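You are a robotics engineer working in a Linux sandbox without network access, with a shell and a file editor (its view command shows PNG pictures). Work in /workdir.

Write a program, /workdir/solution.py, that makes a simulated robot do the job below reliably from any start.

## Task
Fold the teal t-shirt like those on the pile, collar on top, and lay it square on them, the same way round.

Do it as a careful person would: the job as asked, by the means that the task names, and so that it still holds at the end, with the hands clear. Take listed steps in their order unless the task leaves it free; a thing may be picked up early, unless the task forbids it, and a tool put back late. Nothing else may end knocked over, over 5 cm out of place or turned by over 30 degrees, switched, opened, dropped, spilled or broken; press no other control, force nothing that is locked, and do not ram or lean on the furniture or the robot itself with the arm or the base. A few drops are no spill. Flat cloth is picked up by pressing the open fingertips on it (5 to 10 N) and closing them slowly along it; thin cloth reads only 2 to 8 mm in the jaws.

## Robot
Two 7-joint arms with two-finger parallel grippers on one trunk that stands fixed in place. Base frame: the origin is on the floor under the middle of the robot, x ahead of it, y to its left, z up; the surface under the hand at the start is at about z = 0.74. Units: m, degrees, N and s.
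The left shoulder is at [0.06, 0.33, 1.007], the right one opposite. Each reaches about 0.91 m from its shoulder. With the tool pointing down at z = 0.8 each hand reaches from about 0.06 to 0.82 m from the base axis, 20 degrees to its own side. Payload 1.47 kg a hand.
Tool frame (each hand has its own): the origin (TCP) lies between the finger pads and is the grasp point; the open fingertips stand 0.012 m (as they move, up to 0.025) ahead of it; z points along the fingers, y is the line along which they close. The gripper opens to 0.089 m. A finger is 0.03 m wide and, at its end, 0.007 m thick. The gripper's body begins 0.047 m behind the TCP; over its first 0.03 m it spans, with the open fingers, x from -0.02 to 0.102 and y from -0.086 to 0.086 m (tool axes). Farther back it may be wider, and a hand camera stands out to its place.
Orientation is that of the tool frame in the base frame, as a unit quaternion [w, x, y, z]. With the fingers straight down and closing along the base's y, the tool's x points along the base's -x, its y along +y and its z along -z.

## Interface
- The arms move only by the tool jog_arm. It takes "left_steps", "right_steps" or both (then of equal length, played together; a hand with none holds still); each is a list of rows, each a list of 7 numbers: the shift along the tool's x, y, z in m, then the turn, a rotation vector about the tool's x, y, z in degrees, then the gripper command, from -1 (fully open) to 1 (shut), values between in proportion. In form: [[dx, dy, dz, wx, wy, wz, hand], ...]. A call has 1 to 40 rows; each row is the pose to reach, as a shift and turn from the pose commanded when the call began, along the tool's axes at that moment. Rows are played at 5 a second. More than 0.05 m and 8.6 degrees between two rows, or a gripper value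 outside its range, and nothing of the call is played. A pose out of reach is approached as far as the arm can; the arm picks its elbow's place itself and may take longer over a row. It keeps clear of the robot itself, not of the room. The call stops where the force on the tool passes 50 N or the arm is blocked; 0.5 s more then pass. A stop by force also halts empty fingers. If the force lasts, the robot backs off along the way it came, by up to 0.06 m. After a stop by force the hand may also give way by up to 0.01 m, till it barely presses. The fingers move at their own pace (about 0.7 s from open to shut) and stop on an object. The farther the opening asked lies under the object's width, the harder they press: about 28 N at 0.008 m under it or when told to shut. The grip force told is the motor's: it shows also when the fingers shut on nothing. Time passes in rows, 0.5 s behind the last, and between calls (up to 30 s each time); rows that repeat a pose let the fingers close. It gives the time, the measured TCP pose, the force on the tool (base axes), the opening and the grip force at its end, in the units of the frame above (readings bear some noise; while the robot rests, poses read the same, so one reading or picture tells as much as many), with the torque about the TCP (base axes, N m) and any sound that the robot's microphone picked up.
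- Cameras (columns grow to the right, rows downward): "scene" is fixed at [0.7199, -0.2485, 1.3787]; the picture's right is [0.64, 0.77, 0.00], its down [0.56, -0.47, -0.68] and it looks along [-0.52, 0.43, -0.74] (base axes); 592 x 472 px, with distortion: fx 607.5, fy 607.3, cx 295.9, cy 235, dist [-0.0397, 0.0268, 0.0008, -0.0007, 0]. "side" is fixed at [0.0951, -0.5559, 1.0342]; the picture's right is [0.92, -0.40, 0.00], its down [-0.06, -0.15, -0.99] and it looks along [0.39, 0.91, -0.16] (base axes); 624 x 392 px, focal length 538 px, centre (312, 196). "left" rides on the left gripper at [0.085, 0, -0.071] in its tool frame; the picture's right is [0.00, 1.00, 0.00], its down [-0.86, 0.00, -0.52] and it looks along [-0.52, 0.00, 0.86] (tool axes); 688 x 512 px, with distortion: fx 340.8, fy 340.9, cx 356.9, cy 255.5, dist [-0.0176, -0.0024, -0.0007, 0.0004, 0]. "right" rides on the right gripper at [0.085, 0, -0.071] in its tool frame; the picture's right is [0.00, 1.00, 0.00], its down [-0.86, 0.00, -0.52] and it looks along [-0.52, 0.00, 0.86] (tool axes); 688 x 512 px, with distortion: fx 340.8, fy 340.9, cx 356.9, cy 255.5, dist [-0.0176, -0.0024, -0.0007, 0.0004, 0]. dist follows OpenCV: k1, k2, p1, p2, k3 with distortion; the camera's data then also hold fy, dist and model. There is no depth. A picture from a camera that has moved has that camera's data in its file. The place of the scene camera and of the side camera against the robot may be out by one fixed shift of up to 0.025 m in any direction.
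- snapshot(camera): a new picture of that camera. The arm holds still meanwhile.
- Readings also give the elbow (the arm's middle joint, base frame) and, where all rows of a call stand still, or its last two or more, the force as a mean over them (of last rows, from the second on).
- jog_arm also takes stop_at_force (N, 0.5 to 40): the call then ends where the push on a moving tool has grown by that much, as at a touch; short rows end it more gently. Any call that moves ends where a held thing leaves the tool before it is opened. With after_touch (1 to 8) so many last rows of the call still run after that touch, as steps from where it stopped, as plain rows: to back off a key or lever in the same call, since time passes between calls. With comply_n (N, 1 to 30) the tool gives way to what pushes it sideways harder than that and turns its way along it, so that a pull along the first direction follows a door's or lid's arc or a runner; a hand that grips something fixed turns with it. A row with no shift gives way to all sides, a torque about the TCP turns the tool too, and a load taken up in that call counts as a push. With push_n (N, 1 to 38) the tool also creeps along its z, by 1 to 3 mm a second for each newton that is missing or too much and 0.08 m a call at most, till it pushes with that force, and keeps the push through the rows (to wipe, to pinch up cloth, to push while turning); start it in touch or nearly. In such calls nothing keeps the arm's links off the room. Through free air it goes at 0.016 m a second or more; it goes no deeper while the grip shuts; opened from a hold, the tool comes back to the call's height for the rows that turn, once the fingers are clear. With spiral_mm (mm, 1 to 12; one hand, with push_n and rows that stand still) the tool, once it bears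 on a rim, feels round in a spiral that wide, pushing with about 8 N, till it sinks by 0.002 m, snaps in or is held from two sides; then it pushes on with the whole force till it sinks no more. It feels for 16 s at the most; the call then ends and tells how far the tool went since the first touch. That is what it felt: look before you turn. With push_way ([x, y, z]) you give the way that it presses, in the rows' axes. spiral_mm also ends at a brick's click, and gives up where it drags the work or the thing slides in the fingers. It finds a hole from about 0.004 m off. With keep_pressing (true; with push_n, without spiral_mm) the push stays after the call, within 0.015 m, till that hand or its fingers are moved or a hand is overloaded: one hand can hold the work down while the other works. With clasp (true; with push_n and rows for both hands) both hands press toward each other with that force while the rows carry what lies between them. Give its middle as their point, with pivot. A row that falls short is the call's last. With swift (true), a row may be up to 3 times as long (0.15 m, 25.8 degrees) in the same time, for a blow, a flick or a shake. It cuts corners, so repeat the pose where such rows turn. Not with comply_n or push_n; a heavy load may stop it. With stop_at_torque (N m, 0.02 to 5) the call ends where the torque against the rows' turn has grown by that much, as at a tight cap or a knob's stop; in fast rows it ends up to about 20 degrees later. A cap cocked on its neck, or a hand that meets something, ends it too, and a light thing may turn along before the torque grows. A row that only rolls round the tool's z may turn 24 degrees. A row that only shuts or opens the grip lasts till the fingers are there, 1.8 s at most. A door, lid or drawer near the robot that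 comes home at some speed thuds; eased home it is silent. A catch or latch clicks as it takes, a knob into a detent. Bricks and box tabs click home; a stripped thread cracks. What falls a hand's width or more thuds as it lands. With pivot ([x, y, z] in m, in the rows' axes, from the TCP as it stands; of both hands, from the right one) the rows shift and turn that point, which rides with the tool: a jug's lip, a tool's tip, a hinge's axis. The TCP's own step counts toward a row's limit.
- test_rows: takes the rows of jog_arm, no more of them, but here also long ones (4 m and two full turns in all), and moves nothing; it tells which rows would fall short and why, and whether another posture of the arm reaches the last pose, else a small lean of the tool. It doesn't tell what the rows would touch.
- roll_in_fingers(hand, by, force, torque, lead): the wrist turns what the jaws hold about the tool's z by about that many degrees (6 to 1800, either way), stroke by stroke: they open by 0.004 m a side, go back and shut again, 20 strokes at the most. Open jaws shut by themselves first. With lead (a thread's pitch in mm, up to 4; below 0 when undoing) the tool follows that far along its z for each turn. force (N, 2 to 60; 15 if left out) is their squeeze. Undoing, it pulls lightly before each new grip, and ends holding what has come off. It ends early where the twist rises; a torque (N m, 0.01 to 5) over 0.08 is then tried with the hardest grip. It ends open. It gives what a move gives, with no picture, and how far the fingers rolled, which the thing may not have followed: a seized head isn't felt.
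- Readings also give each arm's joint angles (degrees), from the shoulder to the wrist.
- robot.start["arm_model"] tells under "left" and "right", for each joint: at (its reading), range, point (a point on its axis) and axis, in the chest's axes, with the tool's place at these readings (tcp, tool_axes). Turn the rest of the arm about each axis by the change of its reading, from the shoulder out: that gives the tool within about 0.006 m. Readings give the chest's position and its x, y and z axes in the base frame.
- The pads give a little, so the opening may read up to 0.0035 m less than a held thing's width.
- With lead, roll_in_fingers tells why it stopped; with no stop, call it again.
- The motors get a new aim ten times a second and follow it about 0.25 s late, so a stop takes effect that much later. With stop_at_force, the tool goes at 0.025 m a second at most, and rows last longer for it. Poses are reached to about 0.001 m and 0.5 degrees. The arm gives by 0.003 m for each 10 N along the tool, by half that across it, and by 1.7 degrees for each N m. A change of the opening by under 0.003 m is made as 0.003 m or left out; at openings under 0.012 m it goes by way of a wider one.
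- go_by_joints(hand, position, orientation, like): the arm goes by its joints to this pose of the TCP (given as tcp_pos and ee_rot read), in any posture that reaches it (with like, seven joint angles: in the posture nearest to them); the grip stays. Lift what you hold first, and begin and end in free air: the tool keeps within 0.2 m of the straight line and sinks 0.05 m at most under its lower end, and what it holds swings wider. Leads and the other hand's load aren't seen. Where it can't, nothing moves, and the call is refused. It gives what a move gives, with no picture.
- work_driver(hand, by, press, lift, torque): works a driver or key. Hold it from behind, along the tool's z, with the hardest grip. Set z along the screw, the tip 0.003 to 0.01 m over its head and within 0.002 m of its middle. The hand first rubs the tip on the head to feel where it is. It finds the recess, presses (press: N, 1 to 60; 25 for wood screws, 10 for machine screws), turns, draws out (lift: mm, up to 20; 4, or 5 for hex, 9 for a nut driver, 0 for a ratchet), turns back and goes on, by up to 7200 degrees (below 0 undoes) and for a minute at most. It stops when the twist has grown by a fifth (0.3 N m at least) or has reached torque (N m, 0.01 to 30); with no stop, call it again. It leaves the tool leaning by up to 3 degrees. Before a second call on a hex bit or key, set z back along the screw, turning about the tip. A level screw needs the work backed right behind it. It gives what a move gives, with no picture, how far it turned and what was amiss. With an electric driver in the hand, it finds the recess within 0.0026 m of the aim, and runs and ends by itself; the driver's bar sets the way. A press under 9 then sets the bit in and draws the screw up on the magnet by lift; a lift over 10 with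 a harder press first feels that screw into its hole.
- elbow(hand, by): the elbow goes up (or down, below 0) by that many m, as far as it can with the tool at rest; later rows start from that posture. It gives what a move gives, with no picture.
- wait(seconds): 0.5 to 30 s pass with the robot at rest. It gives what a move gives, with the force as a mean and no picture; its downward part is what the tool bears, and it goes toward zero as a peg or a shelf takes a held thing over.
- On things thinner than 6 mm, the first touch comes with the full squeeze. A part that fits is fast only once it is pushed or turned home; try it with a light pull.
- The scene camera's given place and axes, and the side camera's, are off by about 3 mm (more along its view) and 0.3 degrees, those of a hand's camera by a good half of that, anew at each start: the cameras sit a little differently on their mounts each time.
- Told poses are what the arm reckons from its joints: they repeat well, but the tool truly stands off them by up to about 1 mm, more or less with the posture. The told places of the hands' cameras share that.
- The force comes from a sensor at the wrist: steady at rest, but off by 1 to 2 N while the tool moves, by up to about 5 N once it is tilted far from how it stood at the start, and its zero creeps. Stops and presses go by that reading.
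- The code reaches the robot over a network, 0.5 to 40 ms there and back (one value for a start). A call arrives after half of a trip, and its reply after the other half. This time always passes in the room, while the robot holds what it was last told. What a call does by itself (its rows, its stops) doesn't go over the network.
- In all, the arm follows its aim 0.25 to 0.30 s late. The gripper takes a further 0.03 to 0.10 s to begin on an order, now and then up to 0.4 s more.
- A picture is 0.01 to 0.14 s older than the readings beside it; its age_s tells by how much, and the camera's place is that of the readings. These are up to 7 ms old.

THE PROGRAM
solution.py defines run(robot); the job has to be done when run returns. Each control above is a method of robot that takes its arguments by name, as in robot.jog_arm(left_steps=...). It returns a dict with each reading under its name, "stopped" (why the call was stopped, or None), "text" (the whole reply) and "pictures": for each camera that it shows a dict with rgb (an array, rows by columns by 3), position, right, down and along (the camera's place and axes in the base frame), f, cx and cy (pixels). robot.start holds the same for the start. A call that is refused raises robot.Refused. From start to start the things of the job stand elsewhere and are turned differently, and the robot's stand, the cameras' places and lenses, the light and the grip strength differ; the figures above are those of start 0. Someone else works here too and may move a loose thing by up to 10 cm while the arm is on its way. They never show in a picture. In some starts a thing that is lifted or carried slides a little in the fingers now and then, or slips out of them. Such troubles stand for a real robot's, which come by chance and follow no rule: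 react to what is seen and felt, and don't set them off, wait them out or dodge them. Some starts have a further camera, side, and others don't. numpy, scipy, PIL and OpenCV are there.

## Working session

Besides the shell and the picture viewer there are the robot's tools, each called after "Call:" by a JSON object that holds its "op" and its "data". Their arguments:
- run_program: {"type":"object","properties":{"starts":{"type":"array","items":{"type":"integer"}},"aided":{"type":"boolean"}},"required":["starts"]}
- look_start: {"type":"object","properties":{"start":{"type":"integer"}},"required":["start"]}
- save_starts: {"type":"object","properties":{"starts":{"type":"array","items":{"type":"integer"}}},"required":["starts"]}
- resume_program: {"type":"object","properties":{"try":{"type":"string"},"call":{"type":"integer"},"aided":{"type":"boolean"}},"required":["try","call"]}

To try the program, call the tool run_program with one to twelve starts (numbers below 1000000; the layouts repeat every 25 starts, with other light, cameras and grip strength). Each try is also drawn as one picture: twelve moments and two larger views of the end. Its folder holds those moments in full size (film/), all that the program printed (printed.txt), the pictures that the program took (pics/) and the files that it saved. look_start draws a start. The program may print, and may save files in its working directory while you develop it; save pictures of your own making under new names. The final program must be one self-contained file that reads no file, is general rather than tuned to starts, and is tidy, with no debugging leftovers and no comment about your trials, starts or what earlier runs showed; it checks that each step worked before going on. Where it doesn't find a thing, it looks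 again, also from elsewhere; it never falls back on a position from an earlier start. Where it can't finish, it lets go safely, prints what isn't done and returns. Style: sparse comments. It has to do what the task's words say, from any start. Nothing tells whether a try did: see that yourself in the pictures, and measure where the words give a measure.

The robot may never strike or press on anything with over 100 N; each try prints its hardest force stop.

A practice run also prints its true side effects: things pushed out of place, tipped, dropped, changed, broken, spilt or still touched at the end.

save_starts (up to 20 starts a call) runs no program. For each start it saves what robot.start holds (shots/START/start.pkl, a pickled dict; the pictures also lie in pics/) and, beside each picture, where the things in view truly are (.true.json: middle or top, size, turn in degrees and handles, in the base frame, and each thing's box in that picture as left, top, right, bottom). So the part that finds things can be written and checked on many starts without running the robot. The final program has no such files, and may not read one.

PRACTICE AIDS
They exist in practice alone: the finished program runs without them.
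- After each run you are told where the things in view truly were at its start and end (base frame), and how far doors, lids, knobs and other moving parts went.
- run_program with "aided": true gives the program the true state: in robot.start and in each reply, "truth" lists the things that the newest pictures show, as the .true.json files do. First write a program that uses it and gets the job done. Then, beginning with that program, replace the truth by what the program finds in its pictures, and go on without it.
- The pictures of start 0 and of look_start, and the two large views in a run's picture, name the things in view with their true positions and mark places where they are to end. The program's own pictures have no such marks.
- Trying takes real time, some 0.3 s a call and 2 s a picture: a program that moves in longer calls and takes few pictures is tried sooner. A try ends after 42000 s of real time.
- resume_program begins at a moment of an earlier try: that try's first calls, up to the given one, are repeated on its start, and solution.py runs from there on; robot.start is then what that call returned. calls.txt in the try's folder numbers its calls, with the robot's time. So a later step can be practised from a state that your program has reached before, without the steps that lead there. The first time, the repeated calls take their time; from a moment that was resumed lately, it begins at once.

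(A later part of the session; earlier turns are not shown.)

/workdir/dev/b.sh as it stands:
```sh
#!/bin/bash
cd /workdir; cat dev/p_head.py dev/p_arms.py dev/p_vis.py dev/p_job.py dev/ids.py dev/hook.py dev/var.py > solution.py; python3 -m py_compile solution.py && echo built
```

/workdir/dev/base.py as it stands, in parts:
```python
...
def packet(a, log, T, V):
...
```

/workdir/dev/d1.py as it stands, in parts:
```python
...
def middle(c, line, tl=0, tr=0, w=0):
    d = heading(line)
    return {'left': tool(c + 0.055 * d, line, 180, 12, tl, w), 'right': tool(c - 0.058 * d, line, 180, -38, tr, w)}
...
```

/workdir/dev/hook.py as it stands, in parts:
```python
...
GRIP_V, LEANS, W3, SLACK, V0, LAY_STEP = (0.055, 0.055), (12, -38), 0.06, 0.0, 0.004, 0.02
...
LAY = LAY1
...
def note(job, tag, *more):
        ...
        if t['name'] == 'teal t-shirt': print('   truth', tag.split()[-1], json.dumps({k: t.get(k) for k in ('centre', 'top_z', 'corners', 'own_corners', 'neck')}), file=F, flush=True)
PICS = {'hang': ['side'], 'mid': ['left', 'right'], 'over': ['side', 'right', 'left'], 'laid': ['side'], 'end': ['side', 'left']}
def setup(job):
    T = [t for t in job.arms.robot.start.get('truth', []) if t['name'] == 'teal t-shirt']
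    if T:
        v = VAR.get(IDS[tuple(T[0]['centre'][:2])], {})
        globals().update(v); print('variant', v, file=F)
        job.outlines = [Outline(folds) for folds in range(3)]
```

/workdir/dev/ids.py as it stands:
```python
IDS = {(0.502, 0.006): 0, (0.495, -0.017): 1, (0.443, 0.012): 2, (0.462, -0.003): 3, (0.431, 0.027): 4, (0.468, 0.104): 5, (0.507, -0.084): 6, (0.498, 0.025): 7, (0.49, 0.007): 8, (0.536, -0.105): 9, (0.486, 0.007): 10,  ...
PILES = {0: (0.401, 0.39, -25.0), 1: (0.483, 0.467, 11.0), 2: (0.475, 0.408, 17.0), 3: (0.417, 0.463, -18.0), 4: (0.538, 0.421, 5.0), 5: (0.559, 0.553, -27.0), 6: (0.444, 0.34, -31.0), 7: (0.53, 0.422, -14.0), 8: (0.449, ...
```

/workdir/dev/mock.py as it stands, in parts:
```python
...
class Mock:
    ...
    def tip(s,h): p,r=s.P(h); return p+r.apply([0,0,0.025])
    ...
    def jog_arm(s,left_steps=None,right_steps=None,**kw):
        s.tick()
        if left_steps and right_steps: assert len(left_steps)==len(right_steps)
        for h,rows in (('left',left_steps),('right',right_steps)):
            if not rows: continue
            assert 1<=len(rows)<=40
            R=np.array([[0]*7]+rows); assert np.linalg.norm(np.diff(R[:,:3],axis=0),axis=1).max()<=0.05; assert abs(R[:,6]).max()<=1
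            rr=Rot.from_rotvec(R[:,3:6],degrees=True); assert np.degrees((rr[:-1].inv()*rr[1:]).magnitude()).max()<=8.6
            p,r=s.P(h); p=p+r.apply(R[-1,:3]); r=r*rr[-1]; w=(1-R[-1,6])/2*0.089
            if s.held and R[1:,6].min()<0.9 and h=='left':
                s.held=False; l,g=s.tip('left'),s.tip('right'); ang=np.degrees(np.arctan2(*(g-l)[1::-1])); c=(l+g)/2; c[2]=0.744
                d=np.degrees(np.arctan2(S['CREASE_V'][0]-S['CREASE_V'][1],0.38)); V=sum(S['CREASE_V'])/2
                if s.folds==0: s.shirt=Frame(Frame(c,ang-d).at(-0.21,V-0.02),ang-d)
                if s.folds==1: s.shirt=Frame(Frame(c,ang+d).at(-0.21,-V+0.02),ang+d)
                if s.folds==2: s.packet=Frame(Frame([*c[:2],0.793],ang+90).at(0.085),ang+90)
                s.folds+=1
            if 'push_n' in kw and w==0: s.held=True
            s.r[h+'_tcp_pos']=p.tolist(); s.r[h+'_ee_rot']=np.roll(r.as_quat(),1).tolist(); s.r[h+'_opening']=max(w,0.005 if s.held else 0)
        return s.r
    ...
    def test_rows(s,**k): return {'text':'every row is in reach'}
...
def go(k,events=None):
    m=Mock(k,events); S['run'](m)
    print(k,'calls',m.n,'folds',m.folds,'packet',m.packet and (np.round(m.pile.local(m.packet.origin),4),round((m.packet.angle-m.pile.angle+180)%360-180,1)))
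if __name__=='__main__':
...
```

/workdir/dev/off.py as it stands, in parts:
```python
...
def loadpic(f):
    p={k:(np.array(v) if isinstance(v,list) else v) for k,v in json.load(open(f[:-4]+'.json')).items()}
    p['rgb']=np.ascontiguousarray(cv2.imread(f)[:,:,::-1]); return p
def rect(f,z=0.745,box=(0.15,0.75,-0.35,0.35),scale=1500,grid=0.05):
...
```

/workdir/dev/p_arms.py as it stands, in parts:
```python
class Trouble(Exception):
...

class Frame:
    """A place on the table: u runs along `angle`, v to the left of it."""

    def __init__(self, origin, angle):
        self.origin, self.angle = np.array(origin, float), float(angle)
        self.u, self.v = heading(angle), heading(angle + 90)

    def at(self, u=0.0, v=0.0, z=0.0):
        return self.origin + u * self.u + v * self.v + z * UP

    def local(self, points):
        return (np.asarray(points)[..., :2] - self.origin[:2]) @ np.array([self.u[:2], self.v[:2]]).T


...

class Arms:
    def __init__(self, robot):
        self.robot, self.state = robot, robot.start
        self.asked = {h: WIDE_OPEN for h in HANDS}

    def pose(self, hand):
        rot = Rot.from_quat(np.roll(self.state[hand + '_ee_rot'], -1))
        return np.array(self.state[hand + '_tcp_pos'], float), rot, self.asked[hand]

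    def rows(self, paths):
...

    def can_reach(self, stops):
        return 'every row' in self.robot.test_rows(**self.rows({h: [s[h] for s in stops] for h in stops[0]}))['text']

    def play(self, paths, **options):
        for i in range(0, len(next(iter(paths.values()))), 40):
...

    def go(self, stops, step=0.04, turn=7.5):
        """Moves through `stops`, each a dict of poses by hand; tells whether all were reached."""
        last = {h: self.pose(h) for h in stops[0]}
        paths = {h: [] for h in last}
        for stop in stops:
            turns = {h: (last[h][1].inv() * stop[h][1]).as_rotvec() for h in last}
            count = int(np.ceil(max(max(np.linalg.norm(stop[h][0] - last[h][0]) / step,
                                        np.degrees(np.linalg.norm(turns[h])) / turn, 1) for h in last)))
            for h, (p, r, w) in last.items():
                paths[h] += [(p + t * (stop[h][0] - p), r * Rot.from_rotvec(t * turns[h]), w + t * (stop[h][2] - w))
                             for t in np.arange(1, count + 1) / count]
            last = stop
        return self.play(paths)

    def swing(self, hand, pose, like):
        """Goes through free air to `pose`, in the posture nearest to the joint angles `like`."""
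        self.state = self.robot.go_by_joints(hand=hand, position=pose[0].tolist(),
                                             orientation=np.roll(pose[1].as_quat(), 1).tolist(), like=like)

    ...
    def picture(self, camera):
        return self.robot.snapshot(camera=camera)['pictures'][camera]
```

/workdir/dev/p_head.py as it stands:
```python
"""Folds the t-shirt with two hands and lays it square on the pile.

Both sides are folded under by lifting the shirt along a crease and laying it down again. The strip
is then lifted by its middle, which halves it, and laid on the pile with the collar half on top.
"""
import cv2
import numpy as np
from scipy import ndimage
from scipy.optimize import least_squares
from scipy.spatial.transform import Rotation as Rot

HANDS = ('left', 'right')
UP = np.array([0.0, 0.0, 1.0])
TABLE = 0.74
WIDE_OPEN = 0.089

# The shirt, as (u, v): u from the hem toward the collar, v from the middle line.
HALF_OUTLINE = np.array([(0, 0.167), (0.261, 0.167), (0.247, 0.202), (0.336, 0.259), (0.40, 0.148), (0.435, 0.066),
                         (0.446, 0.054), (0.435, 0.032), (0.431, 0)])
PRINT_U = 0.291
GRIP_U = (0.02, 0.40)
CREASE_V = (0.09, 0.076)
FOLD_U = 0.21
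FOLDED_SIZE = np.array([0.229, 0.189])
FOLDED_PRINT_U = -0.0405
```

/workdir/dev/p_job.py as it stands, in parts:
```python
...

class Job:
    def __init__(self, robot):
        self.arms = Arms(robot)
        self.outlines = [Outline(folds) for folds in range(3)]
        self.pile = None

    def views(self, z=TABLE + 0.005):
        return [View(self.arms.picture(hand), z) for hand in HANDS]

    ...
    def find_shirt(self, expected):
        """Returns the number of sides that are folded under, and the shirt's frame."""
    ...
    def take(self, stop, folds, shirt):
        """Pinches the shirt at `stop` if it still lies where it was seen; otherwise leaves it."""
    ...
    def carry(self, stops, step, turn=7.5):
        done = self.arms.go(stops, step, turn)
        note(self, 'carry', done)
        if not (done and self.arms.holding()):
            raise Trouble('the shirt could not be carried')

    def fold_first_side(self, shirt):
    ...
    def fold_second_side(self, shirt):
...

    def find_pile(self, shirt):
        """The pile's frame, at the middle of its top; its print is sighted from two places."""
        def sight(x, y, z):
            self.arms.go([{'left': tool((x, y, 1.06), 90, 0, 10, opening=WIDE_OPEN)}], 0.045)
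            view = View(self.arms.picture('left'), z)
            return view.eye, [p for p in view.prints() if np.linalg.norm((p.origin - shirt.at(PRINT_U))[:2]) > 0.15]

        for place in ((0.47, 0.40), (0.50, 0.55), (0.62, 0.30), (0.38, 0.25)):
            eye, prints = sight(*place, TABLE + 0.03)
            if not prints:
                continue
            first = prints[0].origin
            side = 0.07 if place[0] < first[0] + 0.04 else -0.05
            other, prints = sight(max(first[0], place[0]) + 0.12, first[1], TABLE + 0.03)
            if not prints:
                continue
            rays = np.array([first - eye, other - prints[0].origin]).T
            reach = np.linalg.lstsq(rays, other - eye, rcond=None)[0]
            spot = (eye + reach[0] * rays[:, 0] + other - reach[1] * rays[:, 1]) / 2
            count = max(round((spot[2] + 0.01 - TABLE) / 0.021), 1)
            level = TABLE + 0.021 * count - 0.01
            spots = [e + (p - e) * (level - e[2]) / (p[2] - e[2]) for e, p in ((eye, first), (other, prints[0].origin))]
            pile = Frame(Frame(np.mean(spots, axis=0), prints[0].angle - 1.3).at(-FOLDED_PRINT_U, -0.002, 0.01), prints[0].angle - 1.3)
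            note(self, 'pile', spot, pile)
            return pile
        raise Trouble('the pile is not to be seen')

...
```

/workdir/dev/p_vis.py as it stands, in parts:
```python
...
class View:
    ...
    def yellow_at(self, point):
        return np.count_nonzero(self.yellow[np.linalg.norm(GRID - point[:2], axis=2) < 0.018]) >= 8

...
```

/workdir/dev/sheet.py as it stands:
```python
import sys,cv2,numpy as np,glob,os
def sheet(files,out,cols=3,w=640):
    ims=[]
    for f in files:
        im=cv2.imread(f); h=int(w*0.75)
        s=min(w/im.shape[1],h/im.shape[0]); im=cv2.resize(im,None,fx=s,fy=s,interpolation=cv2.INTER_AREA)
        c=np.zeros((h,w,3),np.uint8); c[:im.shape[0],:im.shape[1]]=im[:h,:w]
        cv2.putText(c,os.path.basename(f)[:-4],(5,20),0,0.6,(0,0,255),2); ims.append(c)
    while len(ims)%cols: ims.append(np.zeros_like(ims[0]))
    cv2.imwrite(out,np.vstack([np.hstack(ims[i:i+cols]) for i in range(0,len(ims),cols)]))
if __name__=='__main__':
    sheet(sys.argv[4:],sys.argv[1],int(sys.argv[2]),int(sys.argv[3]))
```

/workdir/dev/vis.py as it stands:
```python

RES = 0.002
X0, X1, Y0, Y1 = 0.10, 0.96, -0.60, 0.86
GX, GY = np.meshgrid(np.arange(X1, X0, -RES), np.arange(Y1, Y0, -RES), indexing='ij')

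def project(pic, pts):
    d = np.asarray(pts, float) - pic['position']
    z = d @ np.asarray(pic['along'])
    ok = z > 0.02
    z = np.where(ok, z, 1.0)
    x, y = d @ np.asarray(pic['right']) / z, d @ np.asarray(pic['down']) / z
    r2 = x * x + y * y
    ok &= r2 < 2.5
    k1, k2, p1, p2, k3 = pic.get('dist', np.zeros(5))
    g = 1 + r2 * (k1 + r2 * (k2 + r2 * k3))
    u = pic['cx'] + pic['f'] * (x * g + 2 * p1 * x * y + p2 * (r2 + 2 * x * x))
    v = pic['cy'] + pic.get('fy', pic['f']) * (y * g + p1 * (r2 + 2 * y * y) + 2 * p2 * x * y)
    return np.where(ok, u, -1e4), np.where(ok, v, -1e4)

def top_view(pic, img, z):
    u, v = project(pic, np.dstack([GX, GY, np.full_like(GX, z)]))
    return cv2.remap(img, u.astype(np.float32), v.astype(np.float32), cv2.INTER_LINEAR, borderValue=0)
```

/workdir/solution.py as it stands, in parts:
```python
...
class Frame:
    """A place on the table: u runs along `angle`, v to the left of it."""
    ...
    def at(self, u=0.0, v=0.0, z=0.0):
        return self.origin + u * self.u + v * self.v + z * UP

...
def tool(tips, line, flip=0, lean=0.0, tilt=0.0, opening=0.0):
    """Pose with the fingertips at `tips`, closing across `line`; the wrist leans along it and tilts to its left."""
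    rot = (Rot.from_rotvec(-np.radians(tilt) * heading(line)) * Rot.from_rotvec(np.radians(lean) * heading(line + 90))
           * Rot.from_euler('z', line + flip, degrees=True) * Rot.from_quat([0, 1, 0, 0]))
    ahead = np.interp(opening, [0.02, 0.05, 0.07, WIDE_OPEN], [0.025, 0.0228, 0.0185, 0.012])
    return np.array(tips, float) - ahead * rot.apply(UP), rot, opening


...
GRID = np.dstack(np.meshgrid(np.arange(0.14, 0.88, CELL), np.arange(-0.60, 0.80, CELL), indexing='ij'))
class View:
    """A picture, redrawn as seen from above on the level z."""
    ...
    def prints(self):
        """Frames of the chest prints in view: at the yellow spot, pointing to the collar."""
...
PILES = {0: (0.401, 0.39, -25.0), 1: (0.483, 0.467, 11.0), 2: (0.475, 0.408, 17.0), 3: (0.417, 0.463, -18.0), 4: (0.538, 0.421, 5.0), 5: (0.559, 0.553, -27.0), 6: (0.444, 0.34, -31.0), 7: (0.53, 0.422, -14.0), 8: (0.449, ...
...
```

```bash
cd /workdir; cat > /tmp/t5.py <<'E'
exec(open('/workdir/dev/off.py').read())
os.chdir('/tmp')
S={}; exec(open('/workdir/solution.py').read(),S); Frame=S['Frame']; tool=S['tool']; PILES=S['PILES']; PILES[12]=(0.584,0.358,19.0)
got={0:25,2:55,3:25,4:65,6:25,7:40,9:25,11:'65+7',12:'65+7',18:'70+35',20:'70+14',21:55}
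def stretch(pose):
    p,r,_=pose; x,y,z=r.inv().apply(np.array([0.06,-0.33,1.007])-p)
    return np.hypot(z+0.247,np.hypot(x,y)-0.076)
for s,(x,y,a) in sorted(PILES.items()):
    pile=Frame((x,y,0.782),a); out=[]
    for g in (-0.049,-0.034):
      out.append('|')
      for tilt,short in ((25, 0), (40, 0), (55, 0), (65, 0), (65, 0.007), (70, 0.014), (70, 0.021)):
        short-=0.004
        d=[stretch(tool(pile.at(u-part*short,g-part*short,z+0.006),a+90,180,-38,right+part*(tilt-right))) for u,z,part,left,right in S['LAY1']]
        out.append('%.0f(%d)'%(max(d)*1000,np.argmax(d)))
    print(s,got.get(s,'-'),*out)
E
python3 /tmp/t5.py
```

```text
0 25 | 555(0) 547(0) 539(0) 536(3) 534(3) 534(3) 534(4) | 569(0) 561(0) 554(0) 550(3) 549(3) 549(3) 548(4)
1 - | 724(0) 691(0) 668(0) 659(0) 650(0) 638(1) 628(1) | 733(0) 701(0) 678(0) 670(0) 660(0) 649(1) 639(1)
2 55 | 692(0) 654(0) 627(0) 617(0) 608(0) 596(1) 587(1) | 700(0) 662(0) 636(0) 626(0) 617(0) 606(1) 596(1)
3 25 | 629(0) 617(0) 607(0) 601(0) 594(0) 590(4) 590(4) | 643(0) 631(0) 621(0) 616(0) 609(0) 605(4) 605(4)
4 65 | 708(0) 676(0) 653(0) 645(0) 635(0) 623(1) 613(1) | 718(0) 686(0) 664(0) 656(0) 646(0) 634(1) 624(0)
5 - | 766(0) 758(0) 751(0) 747(0) 742(4) 742(4) 742(4) | 780(0) 772(0) 766(0) 762(0) 757(4) 757(4) 757(4)
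6 25 | 531(0) 524(0) 517(0) 516(3) 515(3) 515(3) 514(3) | 545(0) 538(0) 532(0) 531(3) 530(3) 530(3) 529(4)
7 40 | 662(0) 641(0) 625(0) 618(0) 609(0) 597(0) 588(0) | 675(0) 655(0) 639(0) 632(0) 623(0) 611(0) 602(0)
8 - | 676(0) 648(0) 627(0) 619(0) 609(0) 597(0) 587(0) | 687(0) 659(0) 639(0) 631(0) 621(0) 609(0) 599(0)
9 25 | 554(0) 522(0) 499(0) 490(0) 480(0) 468(0) 458(0) | 565(0) 534(0) 511(0) 502(0) 492(0) 480(0) 470(0)
10 - | 637(0) 625(0) 614(0) 609(0) 602(0) 597(4) 597(4) | 651(0) 639(0) 629(0) 624(0) 616(0) 612(4) 612(4)
11 65+7 | 685(0) 668(0) 655(0) 648(0) 640(0) 629(0) 625(4) | 698(0) 682(0) 669(0) 663(0) 654(0) 644(0) 640(4)
12 65+7 | 740(0) 698(0) 667(0) 655(0) 645(0) 633(0) 623(0) | 745(0) 703(0) 673(0) 661(0) 652(0) 639(0) 630(0)
13 - | 636(0) 620(0) 606(0) 600(0) 592(0) 581(0) 579(4) | 650(0) 634(0) 621(0) 614(0) 606(0) 596(0) 594(4)
14 - | 533(0) 511(0) 495(0) 487(0) 478(0) 466(0) 458(4) | 546(0) 525(0) 509(0) 501(0) 492(0) 481(0) 473(4)
15 - | 692(0) 662(0) 641(0) 632(0) 622(0) 610(0) 601(0) | 703(0) 673(0) 652(0) 644(0) 634(0) 622(0) 612(0)
16 - | 651(0) 627(0) 609(0) 601(0) 592(0) 579(0) 570(0) | 664(0) 640(0) 622(0) 614(0) 605(0) 593(0) 583(0)
17 - | 685(0) 665(0) 649(0) 642(0) 633(0) 622(0) 613(0) | 698(0) 679(0) 663(0) 656(0) 647(0) 636(0) 627(0)
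18 70+35 | 720(0) 702(0) 688(0) 681(0) 672(0) 661(0) 652(0) | 734(0) 716(0) 702(0) 695(0) 686(0) 675(0) 667(4)
19 - | 690(0) 653(0) 627(0) 618(0) 608(0) 597(1) 587(1) | 698(0) 662(0) 636(0) 627(0) 617(0) 606(1) 597(1)
20 70+14 | 745(0) 704(0) 675(0) 664(0) 654(0) 642(0) 632(0) | 751(0) 711(0) 682(0) 671(0) 662(0) 649(0) 640(0)
21 55 | 697(0) 661(0) 636(0) 628(0) 618(0) 607(1) 597(1) | 706(0) 671(0) 646(0) 637(0) 628(0) 617(1) 607(1)
22 - | 621(0) 601(0) 586(0) 578(0) 570(0) 558(0) 549(0) | 634(0) 615(0) 600(0) 592(0) 584(0) 572(0) 564(0)
23 - | 673(0) 638(0) 614(0) 606(0) 596(0) 584(1) 575(1) | 682(0) 648(0) 625(0) 616(0) 606(0) 595(1) 585(1)
24 - | 747(0) 708(0) 680(0) 669(0) 660(0) 648(0) 638(0) | 754(0) 715(0) 687(0) 677(0) 668(0) 656(1) 646(1)
```

```bash
cd /workdir; cp solution.py dev/sol013.py; cat dev/p_head.py dev/p_arms.py > solution.py; cat >> solution.py <<'E'

def run(robot):
    arms = Arms(robot)
    fold = Frame((0.48, 0, TABLE), 0)
    def hold(centre, line, g, tilts=(0, 0), opening=0.0, leans=(12, -38)):
        return {h: tool(Frame(centre, line).at(s * g / 2, 0, dz), line, 180, lean, tilt, opening) for h, s, dz, lean, tilt in zip(HANDS, (1, -1), (0, 0.006), leans, tilts)}
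    arms.swing('left', tool(fold.at(0.11, 0.15, 0.21), 0, 180, opening=WIDE_OPEN), [30, 35, 0, 90, 0, 60, 20])
    above = hold(fold.at(z=0.12), 0, 0.11, opening=WIDE_OPEN)
    arms.swing('right', above['right'], [11, 23, 40, 135, -99, 42, 133])
    arms.go([above])
    for leans in ((12, -38), (12, -30), (18, -38)):
      for tilts, w in (((0, 0), 0.088), ((0, 0), 0), ((20, 15), 0), ((20, 40), 0), ((20, 65), 0)):
        print(leans, tilts, w, [int(arms.can_reach([hold(fold.at(z=0.12), 0, g, tilts, w, leans)])) for g in (0.1, 0.09, 0.08, 0.075, 0.07, 0.06, 0.05)])
    print(arms.go([hold(fold.at(z=0.12), 0, 0.07)]), arms.state['text'][:300], arms.state['left_force'], arms.state['right_force'])
E
echo ok
```

```text
ok
```

Call:
{"op": "run_program", "data": {"starts": [0], "aided": true}}

```text
start 0: the program ran to its end; ended at 15 s after 109 calls; force stops 0; side effects: none; picture: runs/014_start0/film.png
truly, at the start (base frame, m): teal t-shirt middle [0.502, 0.006, 0.742], its own corners (two of the hem, then the upper outer ends) [[0.274, 0.177, 0.742], [0.267, -0.156, 0.742], [0.611, -0.249, 0.743], [0.622, 0.255, 0.743]], the middle of its top edge [0.705, 0.001, 0.742], 100% lying open; folded teal t-shirt middle [0.401, 0.39, 0.771], turned -115.0 degrees; folded teal t-shirt middle [0.4, 0.399, 0.75], turned -117.0 degrees; steriliser tin middle [0.413, -0.405, 0.765], turned -90.0 degrees
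truly, at the end (base frame, m): teal t-shirt middle [0.502, 0.006, 0.742], its own corners (two of the hem, then the upper outer ends) [[0.274, 0.177, 0.742], [0.267, -0.156, 0.742], [0.611, -0.249, 0.743], [0.622, 0.255, 0.743]], the middle of its top edge [0.705, 0.001, 0.742], 100% lying open; folded teal t-shirt middle [0.401, 0.39, 0.771], turned -115.0 degrees; folded teal t-shirt middle [0.4, 0.399, 0.75], turned -117.0 degrees; steriliser tin middle [0.413, -0.405, 0.765], turned -90.0 degrees
(12, -38) (0, 0) 0.088 [1, 1, 1, 1, 1, 1, 1]
(12, -38) (0, 0) 0 [1, 1, 1, 1, 1, 1, 1]
(12, -38) (20, 15) 0 [1, 1, 1, 1, 1, 1, 1]
(12, -38) (20, 40) 0 [1, 1, 1, 1, 1, 1, 1]
(12, -38) (20, 65) 0 [1, 1, 1, 1, 1, 1, 1]
(12, -30) (0, 0) 0.088 [1, 1, 1, 1, 1, 1, 1]
(12, -30) (0, 0) 0 [1, 1, 1, 1, 1, 1, 1]
(12, -30) (20, 15) 0 [1, 1, 1, 1, 1, 1, 1]
(12, -30) (20, 40) 0 [1, 1, 1, 1, 1, 1, 1]
(12, -30) (20, 65) 0 [1, 1, 1, 1, 1, 1, 1]
(18, -38) (0, 0) 0.088 [1, 1, 1, 1, 1, 1, 1]
(18, -38) (0, 0) 0 [1, 1, 1, 1, 1, 1, 1]
(18, -38) (20, 15) 0 [1, 1, 1, 1, 1, 1, 1]
(18, -38) (20, 40) 0 [1, 1, 1, 1, 1, 1, 1]
(18, -38) (20, 65) 0 [1, 1, 1, 1, 1, 1, 1]
True clock: 14.8
left_tcp_pos: [0.5192, 0.0002, 0.8845]
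left_ee_rot: [0.004, 0.995, 0.001, -0.104]
left_force: [-0.2, -0.1, 0.2]
left_torque: [0.02, -0.03, -0.01]
left_opening: 0.0
left_finger_force: 18.9
left_joint angles: [37.0, 30.5, -5.1, 87.8, 9.8, 72.0, 28.6]
left_elbow: [0.218, 0.2171, 1.233]
righ [-0.2, -0.1, 0.2] [-0.5, 0.0, 0.2]
```

```bash
cd /workdir; python3 - <<'E'
p=open('dev/p_arms.py').read()
p=p.replace('''    def can_reach(self, stops):
        return 'every row' in self.robot.test_rows(**self.rows({h: [s[h] for s in stops] for h in stops[0]}))['text']

''','')
p=p.replace('''class Arms:''','''def right_arm_reaches(pose):
    x, y, z = pose[1].inv().apply(RIGHT_SHOULDER - pose[0])
    return np.hypot(z + WRIST[0], np.hypot(x, y) - WRIST[1]) < ARM_LENGTH


class Arms:''')
p=p.replace("def go(self, stops, step=0.04, turn=7.5):","def go(self, stops, step=0.04, turn=7.5, **options):").replace("        return self.play(paths)\n","        return self.play(paths, **options)\n")
open('dev/p_arms.py','w').write(p)
p=open('dev/p_head.py').read()
p=p.replace("WIDE_OPEN = 0.089\n","WIDE_OPEN = 0.089\nRIGHT_SHOULDER = np.array([0.06, -0.33, 1.007])\nWRIST = (0.247, 0.076)  # behind and beside the TCP\nARM_LENGTH = 0.641\n")
open('dev/p_head.py','w').write(p)

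p=open('dev/p_job.py').read()
i=p.index("    def find_pile(self"); 
p=p[:i]+'''    def sight_pile(self, x, y, shirt):
        """The left camera's place over (x, y), and the print that it sees there beside the shirt."""
        self.arms.go([{'left': tool((x, y, 1.06), 90, 0, 10, opening=WIDE_OPEN)}], 0.045)
        view = View(self.arms.picture('left'), TABLE + 0.03)
        return view.eye, next((p for p in view.prints() if distance(p.origin, shirt.at(PRINT_U)) > 0.15), None)

    def find_pile(self, shirt, guess=(0.47, 0.40)):
        """The pile's frame, at the middle of its top. Its print is sighted from two places."""
        for x, y in (guess, (0.50, 0.55), (0.62, 0.30), (0.38, 0.25)):
            eye, first = self.sight_pile(x, y, shirt)
            if not first:
                continue
            other, second = self.sight_pile(max(first.origin[0], x) + 0.12, first.origin[1], shirt)
            if not second or distance(first.origin, second.origin) > 0.03:
                continue
            rays = np.array([first.origin - eye, other - second.origin]).T
            seen = eye + np.linalg.lstsq(rays, other - eye, rcond=None)[0][0] * rays[:, 0]
            top = TABLE + FOLDED_HEIGHT * max(round((seen[2] + PRINT_DEPTH - TABLE) / FOLDED_HEIGHT), 1)
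            spot = np.mean([e + (p.origin - e) * (top - PRINT_DEPTH - e[2]) / (p.origin[2] - e[2])
                            for e, p in ((eye, first), (other, second))], axis=0)
            note(self, 'pile', seen, pile_frame(Frame(spot, second.angle)))
            return pile_frame(Frame(spot, second.angle))
        raise Trouble('the pile is not to be seen')

    def slide_pile(self, pile, by):
        """Pushes the pile along its v with the left fingertips, low on its side."""
        side = -np.sign(by)

        def beside(gap, z):
            tips = [*pile.at(0, side * (FOLDED_SIZE[1] / 2 + 0.008 + gap))[:2], TABLE + z]
            return {'left': tool(tips, pile.angle + 90, 0, side * 10, opening=WIDE_OPEN)}

        self.arms.swing('left', beside(0.035, 0.18)['left'], [22, 27, -52, 90, 30, 80, -117])
        note(self, 'beside')
        if self.arms.go([beside(0.035, 0.007)], 0.03):
            self.arms.go([beside(0, 0.007), beside(-abs(by), 0.007)], 0.012)
        note(self, 'pushed')
        self.arms.go([beside(0.035 - abs(by), 0.015), beside(0.035 - abs(by), 0.18)])

    def pile_in_reach(self, shirt):
        """Finds the pile, and draws it nearer if the right hand could not lay the shirt on it."""
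        pile = self.find_pile(shirt)
        grips = {'left': (GRIP_V[0], 0), 'right': (0.008 - GRIP_V[1], 0.006)}
        for _ in range(3):
            by = next(by for by in np.arange(0, 0.5, 0.01) if laying(Frame(pile.at(0.002, 0.002 - by), pile.angle), grips))
            if not by:
                return pile
            self.slide_pile(pile, -by - 0.025)
            before, pile = pile, self.find_pile(shirt, pile.at(0, -by)[:2])
            self.drawn -= pile.local(pile.origin + (pile.origin - before.origin))[1]
        raise Trouble('the pile is out of reach')

    def pile_now(self, pile):
        """The pile's frame as the hands' cameras see it past the hanging shirt, if they do."""
        for view in self.views(pile.origin[2] - PRINT_DEPTH):
            for seen in map(pile_frame, view.prints()):
                if distance(seen.origin, pile.origin) < 0.15:
                    return seen

    def lift_by_middle(self, shirt):
        """Pinches the strip across its middle. Returns where the hands hold it, or None."""
        arms = self.arms
        fold = Frame([*shirt.at(FOLD_U)[:2], TABLE], shirt.angle + 90 + SKEW)
        grips = {'left': (GRIP_V[0], 0), 'right': (-GRIP_V[1], 0)}
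        arms.swing('left', tool(fold.at(0.11, 0.15, 0.21), 0, 180, opening=WIDE_OPEN), [30, 35, 0, 90, 0, 60, 20])
        above = by_middle(grips, fold.at(z=0.12), fold.angle, opening=WIDE_OPEN)
        arms.swing('right', above['right'], [11, 23, 40, 135, -99, 42, 133])
        arms.go([above, by_middle(grips, fold.at(z=0.06), fold.angle, opening=W3)], 0.045)
        grips['right'] = (-GRIP_V[1] - 0.008, 0.005)
        if not self.take(by_middle(grips, fold.at(z=0.019), fold.angle, opening=W3), 2, shirt):
            return None
        grips = {h: (fold.local(arms.tips(h))[0], arms.tips(h)[2] - arms.tips('left')[2]) for h in HANDS}
        note(self, 'grips', grips)
        self.carry([by_middle(grips, fold.at(z=0.12), fold.angle, (5, 5)),
                    by_middle(grips, fold.at(0.01, 0.02, 0.24), fold.angle, (10, 10))], 0.025)
        note(self, 'pic hang')
        return grips

    def lay_on_pile(self, pile, grips):
        arms = self.arms
        y0, y1 = arms.tips('left')[1], pile.at(0.10)[1] - 0.1
        near = [by_middle(grips, (x, y0 + part * (y1 - y0), 1.03), angle, tilts) for x, part, angle, tilts in
                ((0.53, 0.3, 15, (10, 10)), (0.56, 0.55, 40, (12, 15)), (0.56, 0.7, min(pile.angle + 90, 75), (15, 20)))]
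        self.carry(near, 0.03, 6)
        note(self, 'pic mid')
        for _ in range(4):
            stops = laying(pile, grips)
            if not stops:
                raise Trouble('the pile has been moved out of reach')
            self.carry(stops[:1], 0.025, 6)
            seen = self.pile_now(pile)
            note(self, 'pile now', seen)
            if seen and distance(seen.origin, pile.origin) < 0.012 and abs(seen.angle - pile.angle) < 6:
                break
            if not seen:
                self.carry(near[-1:], 0.025, 6)
                seen = self.pile_now(pile)
            pile = seen or pile
        else:
            raise Trouble('the pile is not to be seen')
        note(self, 'pic over')
        self.carry(stops[1:], LAY_STEP, 6)
        note(self, 'pic laid')
        u, z = LAY[-1][:2]
        arms.go([by_middle(grips, pile.at(u + du, V0, z + dz), pile.angle + 90, tilts, opening) for du, dz, tilts, opening in
                 ((0, 0.002, LAY[-1][3:], 0.03), (-0.035, 0.012, (8, 12), 0.035), (-0.03, 0.08, (5, 12), 0.04))], 0.03)
        self.trail = []
        arms.go([{'right': tool((0.42, 0.1, 0.95), -90, 0, 10), 'left': tool(pile.at(-0.05, 0.08, 0.18), pile.angle + 90, 180, opening=WIDE_OPEN)},
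                 {'right': tool((0.40, -0.2, 0.95), -90), **over(pile)}], 0.045, 8.4)
        note(self, 'pic end')
        return pile

    def run(self):
        expected = None
        for _ in range(6):
            folds, shirt = self.find_shirt(expected)
            if folds == 0:
                expected = self.fold_first_side(shirt)
            elif folds == 1:
                expected = self.fold_second_side(shirt) or shirt
            else:
                pile = self.pile_in_reach(shirt)
                grips = self.lift_by_middle(shirt)
                if grips:
                    break
        else:
            raise Trouble('the shirt could not be folded')
        pile = self.lay_on_pile(pile, grips)
        trial(self, pile)


def run(robot):
    job = Job(robot)
    setup(job)
    try:
        job.run()
    except Trouble as trouble:
        print('Not done:', trouble)
'''
p=p.replace("        self.pile = None\n","        self.trail = []\n        self.drawn = 0.0\n")
p=p.replace('''class Job:''','''def by_middle(grips, centre, line, tilts=(0, 0), opening=0.0):
    """Both hands on the strip's fold; `grips` gives each one's place along it and its height."""
    return {h: tool(Frame(centre, line).at(grips[h][0], 0, grips[h][1]), line, 180, lean, tilt, opening)
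            for h, lean, tilt in zip(HANDS, LEANS, tilts)}


def laying(pile, grips):
    """Stops that lay the hanging shirt on the pile. The right hand tilts as far as its reach demands."""
    for tilt, short in ((25, 0), (40, 0), (55, 0), (65, 0), (65, 0.007), (70, 0.012)):
        stops = [by_middle(grips, pile.at(u - part * short, V0 - part * short, z), pile.angle + 90, (left, right + part * (tilt - right)))
                 for u, z, part, left, right in LAY]
        if all(right_arm_reaches(stop['right']) for stop in stops):
            return stops


def over(pile):
    return {'left': tool(pile.at(0, -0.06, 0.23), pile.angle + 90, 180, -20, opening=WIDE_OPEN)}


def pile_frame(mark):
    """The top of a pile of folded shirts, from the print on it."""
    angle = mark.angle - 1.3
    return Frame(Frame(mark.origin, angle).at(-FOLDED_PRINT_U, -0.002, PRINT_DEPTH), angle)


class Job:''')
open('dev/p_job.py','w').write(p)
p=open('dev/p_head.py').read()
p=p.replace("FOLDED_PRINT_U = -0.0405\n","FOLDED_HEIGHT = 0.021\nFOLDED_PRINT_U = -0.0405\nPRINT_DEPTH = 0.01\n")
p=p.replace("class Frame:","def distance(a, b):\n    return np.linalg.norm(a[:2] - b[:2])\n\n\nclass Frame:")
open('dev/p_head.py','w').write(p)
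p=open('dev/hook.py').read()
p=p.replace("'end': ['side', 'left']}","'end': ['side', 'left'], 'end2': ['left'], 'end3': ['left']}")
p+='''
SKEW = 0.0
def trial(job, pile):
    arms = job.arms
    view = View(arms.picture('left'), pile.origin[2] + 0.012)
    uv = pile.local(GRID[view.cloth]); uv = uv[(np.abs(uv) < 0.16).all(axis=1)]
    did = False
    for side in (1, -1):
        out = side * uv[:, 1] - FOLDED_SIZE[1] / 2
        note(job, 'flare', side, float(out.max()))
        if out.max() < 0.007: continue
        u = min(np.mean(uv[out > out.max() - 0.006, 0]), 0.065)
        def at(gap, z): return {'left': tool(pile.at(u, side * (FOLDED_SIZE[1] / 2 + 0.015 + gap), z), pile.angle + 90, 180 if side > 0 else 0, 0, opening=0.035)}
        arms.swing('left', at(0.04, 0.12)['left'], [22, 27, -52, 90, 30, 80, -117] if side < 0 else [0, 14, -24, 91, 29, 70, 43])
        arms.go([at(out.max() + 0.012, -0.008)], 0.04)
        arms.go([at(0.004, -0.008), at(-0.002, 0.001), at(-0.016, 0.001)], 0.012)
        note(job, 'tucked', side, u)
        arms.go([at(0.01, 0.003), at(0.02, 0.12)], 0.04)
        did = True
    if did:
        arms.swing('left', over(pile)['left'], [0, 14, -24, 91, 29, 70, 43])
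        note(job, 'pic end2')
    if job.drawn > 0.01:
        job.slide_pile(pile, job.drawn)
        arms.swing('left', over(Frame(pile.at(0, job.drawn), pile.angle))['left'], [0, 14, -24, 91, 29, 70, 43])
        note(job, 'pic end3')
'''
open('dev/hook.py','w').write(p)
E
sed -i 's/^PILES = {/PILES = {12: (0.584, 0.358, 19.0), /' dev/ids.py
cat > dev/var.py <<'E'

LAY2 = [(0.10, 0.25, 1, 20, 15), (0.10, 0.195, 1, 20, 15), (0.035, 0.165, 0.7, 20, 15), (-0.025, 0.115, 0.4, 20, 15), (-0.07, 0.05, 0.2, 15, 15), (-0.085, 0.02, 0, 12, 15)]
W3, V0, CREASE_V, GRIP_V = 0.08, 0.001, (0.087, 0.080), (0.048, 0.04)
VAR = {0: dict(), 1: dict(W3=0.088), 2: dict(CREASE_V=(0.083, 0.078)), 5: dict(LAY=LAY2), 7: dict(), 9: dict(LAY=LAY2), 12: dict(W3=0.088, CREASE_V=(0.083, 0.078)),
       18: dict(FOLD_U=0.217), 20: dict(GRIP_V=(0.05, 0.034)), 21: dict(GRIP_V=(0.042, 0.04)), 24: dict(LAY=LAY2, W3=0.088), 10: dict(FOLD_U=0.217, W3=0.088)}
E
dev/b.sh; cat > /tmp/t6.py <<'E'
exec(open('/workdir/dev/off.py').read())
os.chdir('/tmp')
S={}; exec(open('/workdir/solution.py').read(),S); Frame=S['Frame']; View=S['View']; PILES=S['PILES']
for s in (0,2,3,4,6,7,9,11,12,20,21):
    P=Frame([*PILES[s][:2],0.782],PILES[s][2]); out=[]
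    for n in ('over_left','over_right','mid_left','mid_right'):
        out.append(n+str([(np.round(P.local(S['pile_frame'](p).origin)*1000).tolist(),round(p.angle-1.3-P.angle,1)) for p in View(loadpic(f'/workdir/runs/013_start{s}/{n}.png'),0.772).prints()]))
    print(s,*out)
grips={'left':(0.048,0),'right':(-0.032,0.006)}
print({s:next(round(by,2) for by in np.arange(0,0.5,0.01) if S['laying'](Frame(Frame([x,y,0.782],a).at(0.002,0.002-by),a),grips)) for s,(x,y,a) in sorted(PILES.items())})
E
python3 /tmp/t6.py; python3 dev/mock.py 0 9
```

```text
built
0 over_left[([-3.0, 0.0], 0.1)] over_right[([2.0, 2.0], 0.2)] mid_left[] mid_right[]
2 over_left[([2.0, 1.0], 0.5)] over_right[] mid_left[] mid_right[([-1.0, 4.0], 0.2)]
3 over_left[([0.0, -2.0], 0.2)] over_right[([1.0, -1.0], 0.2)] mid_left[] mid_right[]
4 over_left[([-1.0, 2.0], 0.5)] over_right[] mid_left[] mid_right[([2.0, 4.0], -0.0)]
6 over_left[([0.0, -1.0], -0.2)] over_right[([4.0, -1.0], -0.1)] mid_left[] mid_right[]
7 over_left[([-1.0, -1.0], 0.7)] over_right[] mid_left[] mid_right[([-2.0, 0.0], 0.5)]
9 over_left[([1.0, -1.0], 0.8)] over_right[([-3.0, 2.0], 0.6)] mid_left[] mid_right[]
11 over_left[([-1.0, 2.0], 0.3)] over_right[] mid_left[] mid_right[]
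12 over_left[([1.0, -1.0], 0.2)] over_right[] mid_left[] mid_right[([-2.0, 3.0], -1.0)]
20 over_left[] over_right[] mid_left[] mid_right[([3.0, 8.0], -1.4)]
21 over_left[([2.0, -0.0], 0.3)] over_right[] mid_left[] mid_right[([-0.0, 3.0], -0.1)]
{0: np.float64(0.0), 1: np.float64(0.02), 2: np.float64(0.0), 3: np.float64(0.0), 4: np.float64(0.0), 5: np.float64(0.13), 6: np.float64(0.0), 7: np.float64(0.0), 8: np.float64(0.0), 9: np.float64(0.0), 10: np.float64(0.0), 11: np.float64(0.01), 12: np.float64(0.0), 13: np.float64(0.0), 14: np.float64(0.0), 15: np.float64(0.0), 16: np.float64(0.0), 17: np.float64(0.0), 18: np.float64(0.04), 19: np.float64(0.0), 20: np.float64(0.02), 21: np.float64(0.0), 22: np.float64(0.0), 23: np.float64(0.0), 24: np.float64(0.04)}Traceback (most recent call last):
  File "/workdir/dev/mock.py", line 60, in <module>
    for k in map(int,sys.argv[1:]): go(k)
                                    ~~^^^
  File "/workdir/dev/mock.py", line 57, in go
    m=Mock(k,events); S['run'](m)
                      ~~~~~~~~^^^
  File "<string>", line 531, in run
  File "<string>", line 517, in run
  File "<string>", line 437, in pile_in_reach
  File "<string>", line 405, in find_pile
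  File "<string>", line 400, in sight_pile
  File "<string>", line 400, in <genexpr>
NameError: name 'distance' is not defined. Did you mean: 'isinstance'?
```

```bash
cd /workdir; python3 - <<'E'
p=open('dev/p_arms.py').read()
p=p.replace("class Frame:","def distance(a, b):\n    return np.linalg.norm(a[:2] - b[:2])\n\n\nclass Frame:")
open('dev/p_arms.py','w').write(p)
p=open('dev/p_job.py').read()
p=p.replace("self.drawn -= pile.local(pile.origin + (pile.origin - before.origin))[1]","self.drawn += pile.local(before.origin)[1]")
p=p.replace('''        for view in self.views(pile.origin[2] - PRINT_DEPTH):
            for seen in map(pile_frame, view.prints()):
                if distance(seen.origin, pile.origin) < 0.15:
                    return seen
''','''        views = self.views(pile.origin[2] - PRINT_DEPTH)
        for seen in (pile_frame(mark) for view in views for mark in view.prints()):
            if distance(seen.origin, pile.origin) < 0.15:
                return seen
        return pile if any(view.yellow_at(pile.at(FOLDED_PRINT_U)) for view in views) else None
''')
p=p.replace('''            note(self, 'pile now', seen)
            if seen and distance(seen.origin, pile.origin) < 0.012 and abs(seen.angle - pile.angle) < 6:
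                break
            if not seen:
                self.carry(near[-1:], 0.025, 6)
                seen = self.pile_now(pile)
''','''            note(self, 'pile now', seen)
            if not seen:
                self.carry(near[-1:], 0.025, 6)
                seen = self.pile_now(pile)
            if seen and distance(seen.origin, pile.origin) < 0.012 and abs(seen.angle - pile.angle) < 6:
                break
''')
p=p.replace("self.carry(stops[1:], LAY_STEP, 6)","self.carry(stops, LAY_STEP, 6)")
open('dev/p_job.py','w').write(p)
p=open('dev/mock.py').read()
p=p.replace("            if 'push_n' in kw","            if h=='left' and not s.held and s.folds>=2 and (p+r.apply([0,0,0.012]))[2]<0.749:\n                v=s.pile.local(p+r.apply([0,0,0.012]))[1]; v0=s.pile.local(s.tip('left'))[1]; d=np.sign(v0)*min(v*np.sign(v0)-0.1025,0); s.pile=Frame(s.pile.at(0,d),s.pile.angle)\n                if s.packet: s.packet=Frame(s.packet.at(0,d),s.packet.angle)\n            if 'push_n' in kw")
p=p.replace("'packet',","'pile',np.round(m.pile.origin,3),'packet',")
open('dev/mock.py','w').write(p)
E
dev/b.sh; python3 dev/mock.py 0 5 24; tail -22 /tmp/mock/log.txt | cut -c1-150; python3 dev/sheet.py my/a1.png 3 600 shots/5/pics/000_scene.png shots/5/pics/000_left.png runs/011_start5/p_left.png; ls runs/011_start5 | head -30
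```

```text
built
0 calls 29 folds 3 pile [0.401 0.39  0.772] packet (array([-0.0022,  0.004 ]), 0.3)
5 calls 40 folds 3 pile [0.559 0.554 0.772] packet (array([-0.0029,  0.004 ]), 0.3)
24 calls 40 folds 3 pile [0.446 0.474 0.772] packet (array([-0.0025,  0.004 ]), 0.3)
pile      t= 18.0 [   9] ((0.4062 0.4574 0.7720) F(0.4436 0.4730 0.7820 25.3)) | (0.5900 0.4602 1.0718) o0.0890 g0 F0 38,-20,-15,119,-5,81,-155 | (0.4
beside    t= 19.0 [   9] () | (0.3840 0.5992 0.9318) o0.0890 g0 F0 38,-20,-15,119,-5,81,-155 | (0.4891 -0.1552 1.0516) o0.0890 g0 F0 80,-31,-49,126,-2
pushed    t= 21.0 [   9] () | (0.4224 0.5178 0.7588) o0.0890 g0 F0 38,-20,-15,119,-5,81,-155 | (0.4891 -0.1552 1.0516) o0.0890 g0 F0 80,-31,-49,126,-2
pile      t= 24.0 [   9] ((0.4289 0.4085 0.7719) F(0.4664 0.4240 0.7820 25.3)) | (0.5764 0.4108 1.0718) o0.0890 g0 F0 38,-20,-15,119,-5,81,-155 | (0.4
low       t= 28.0 [   9] (0.0000 (False True)) | (0.5403 0.0028 0.7737) o0.0800 g0 F0 38,-20,-15,119,-5,81,-155 | (0.4319 0.0029 0.7759) o0.0800 g0 F0
pinched   t= 29.0 [   9] () | (0.5403 0.0028 0.7737) o0.0050 g0 F0 38,-20,-15,119,-5,81,-155 | (0.4319 0.0029 0.7759) o0.0050 g0 F0 80,-31,-49,126,-24
grips     t= 29.0 [   9] (((0.0459 0.0000) (-0.0419 0.0069))) | (0.5403 0.0028 0.7737) o0.0050 g0 F0 38,-20,-15,119,-5,81,-155 | (0.4319 0.0029 0.7759
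carry     t= 30.0 [   9] (True) | (0.5504 0.0271 1.0041) o0.0050 g0 F0 38,-20,-15,119,-5,81,-155 | (0.4419 0.0263 1.0063) o0.0050 g0 F0 80,-31,-49,126
pic hang  t= 30.0 [   9] () | (0.5504 0.0271 1.0041) o0.0050 g0 F0 38,-20,-15,119,-5,81,-155 | (0.4419 0.0263 1.0063) o0.0050 g0 F0 80,-31,-49,126,-24
carry     t= 31.0 [   9] (True) | (0.5671 0.3146 1.0536) o0.0050 g0 F0 38,-20,-15,119,-5,81,-155 | (0.5387 0.2100 1.0554) o0.0050 g0 F0 80,-31,-49,126
pic mid   t= 31.0 [   9] () | (0.5671 0.3146 1.0536) o0.0050 g0 F0 38,-20,-15,119,-5,81,-155 | (0.5387 0.2100 1.0554) o0.0050 g0 F0 80,-31,-49,126,-24
carry     t= 32.0 [   9] (True) | (0.5270 0.5103 1.0550) o0.0050 g0 F0 38,-20,-15,119,-5,81,-155 | (0.5648 0.4082 1.0472) o0.0050 g0 F0 80,-31,-49,126
pile now  t= 32.0 [   9] (F(0.4664 0.4240 0.7820 25.2)) | (0.5270 0.5103 1.0550) o0.0050 g0 F0 38,-20,-15,119,-5,81,-155 | (0.5648 0.4082 1.0472) o0.0
pic over  t= 32.0 [   9] () | (0.5270 0.5103 1.0550) o0.0050 g0 F0 38,-20,-15,119,-5,81,-155 | (0.5648 0.4082 1.0472) o0.0050 g0 F0 80,-31,-49,126,-24
carry     t= 33.0 [  10] (True) | (0.3627 0.4326 0.8259) o0.0050 g0 F0 38,-20,-15,119,-5,81,-155 | (0.4090 0.3346 0.8279) o0.0050 g0 F0 80,-31,-49,126
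pic laid  t= 33.0 [  10] () | (0.3627 0.4326 0.8259) o0.0050 g0 F0 38,-20,-15,119,-5,81,-155 | (0.4090 0.3346 0.8279) o0.0050 g0 F0 80,-31,-49,126,-24
pic end   t= 35.0 [  10] () | (0.4938 0.3660 1.0233) o0.0890 g0 F0 38,-20,-15,119,-5,81,-155 | (0.4000 -0.2000 0.9750) o0.0000 g0 F0 80,-31,-49,126,-2
flare     t= 35.0 [  10] (1 -0.0016) | (0.4938 0.3660 1.0233) o0.0890 g0 F0 38,-20,-15,119,-5,81,-155 | (0.4000 -0.2000 0.9750) o0.0000 g0 F0 80,-31,-
flare     t= 35.0 [  10] (-1 -0.0097) | (0.4938 0.3660 1.0233) o0.0890 g0 F0 38,-20,-15,119,-5,81,-155 | (0.4000 -0.2000 0.9750) o0.0000 g0 F0 80,-31,
beside    t= 36.0 [  10] () | (0.5261 0.2978 0.9318) o0.0890 g0 F0 38,-20,-15,119,-5,81,-155 | (0.4000 -0.2000 0.9750) o0.0000 g0 F0 80,-31,-49,126,-2
pushed    t= 38.0 [  10] () | (0.4880 0.3783 0.7588) o0.0890 g0 F0 38,-20,-15,119,-5,81,-155 | (0.4000 -0.2000 0.9750) o0.0000 g0 F0 80,-31,-49,126,-2
pic end3  t= 40.0 [  10] () | (0.4707 0.4149 1.0233) o0.0890 g0 F0 38,-20,-15,119,-5,81,-155 | (0.4000 -0.2000 0.9750) o0.0000 g0 F0 80,-31,-49,126,-2
calls.txt
film
film.png
log.txt
p_left.json
p_left.png
pics
printed.txt
s_left.json
s_left.png
s_right.json
s_right.png
solution.py
```

View /workdir/my/a1.png

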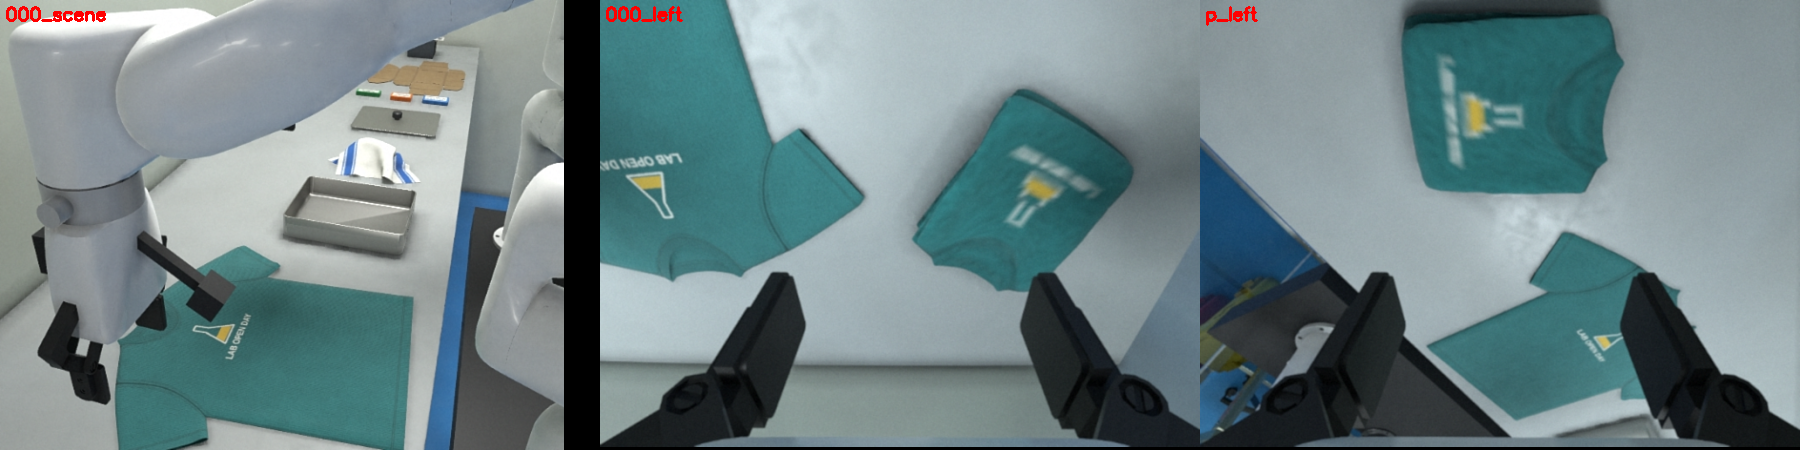

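```bash
cd /workdir; cat > /tmp/t7.py <<'E'
exec(open('/workdir/dev/off.py').read())
ims=[rect(f'/workdir/shots/{s}/pics/000_left.png',0.74,(0.1,1.0,0.2,1.1),600,0.1) for s in (5,11,18)]
a=np.hstack(ims)
b=np.hstack([cv2.resize(cv2.imread(f),(540,400)) for f in ('/workdir/runs/013_start0/hang_side.png','/workdir/runs/013_start11/over_left.png','/workdir/runs/013_start18/mid_right.png')])
cv2.imwrite('/workdir/my/a1.png',np.vstack([a[:,:1620],b[:,:a[:,:1620].shape[1]]]))
E
python3 /tmp/t7.py
```

```text
(no output)
```

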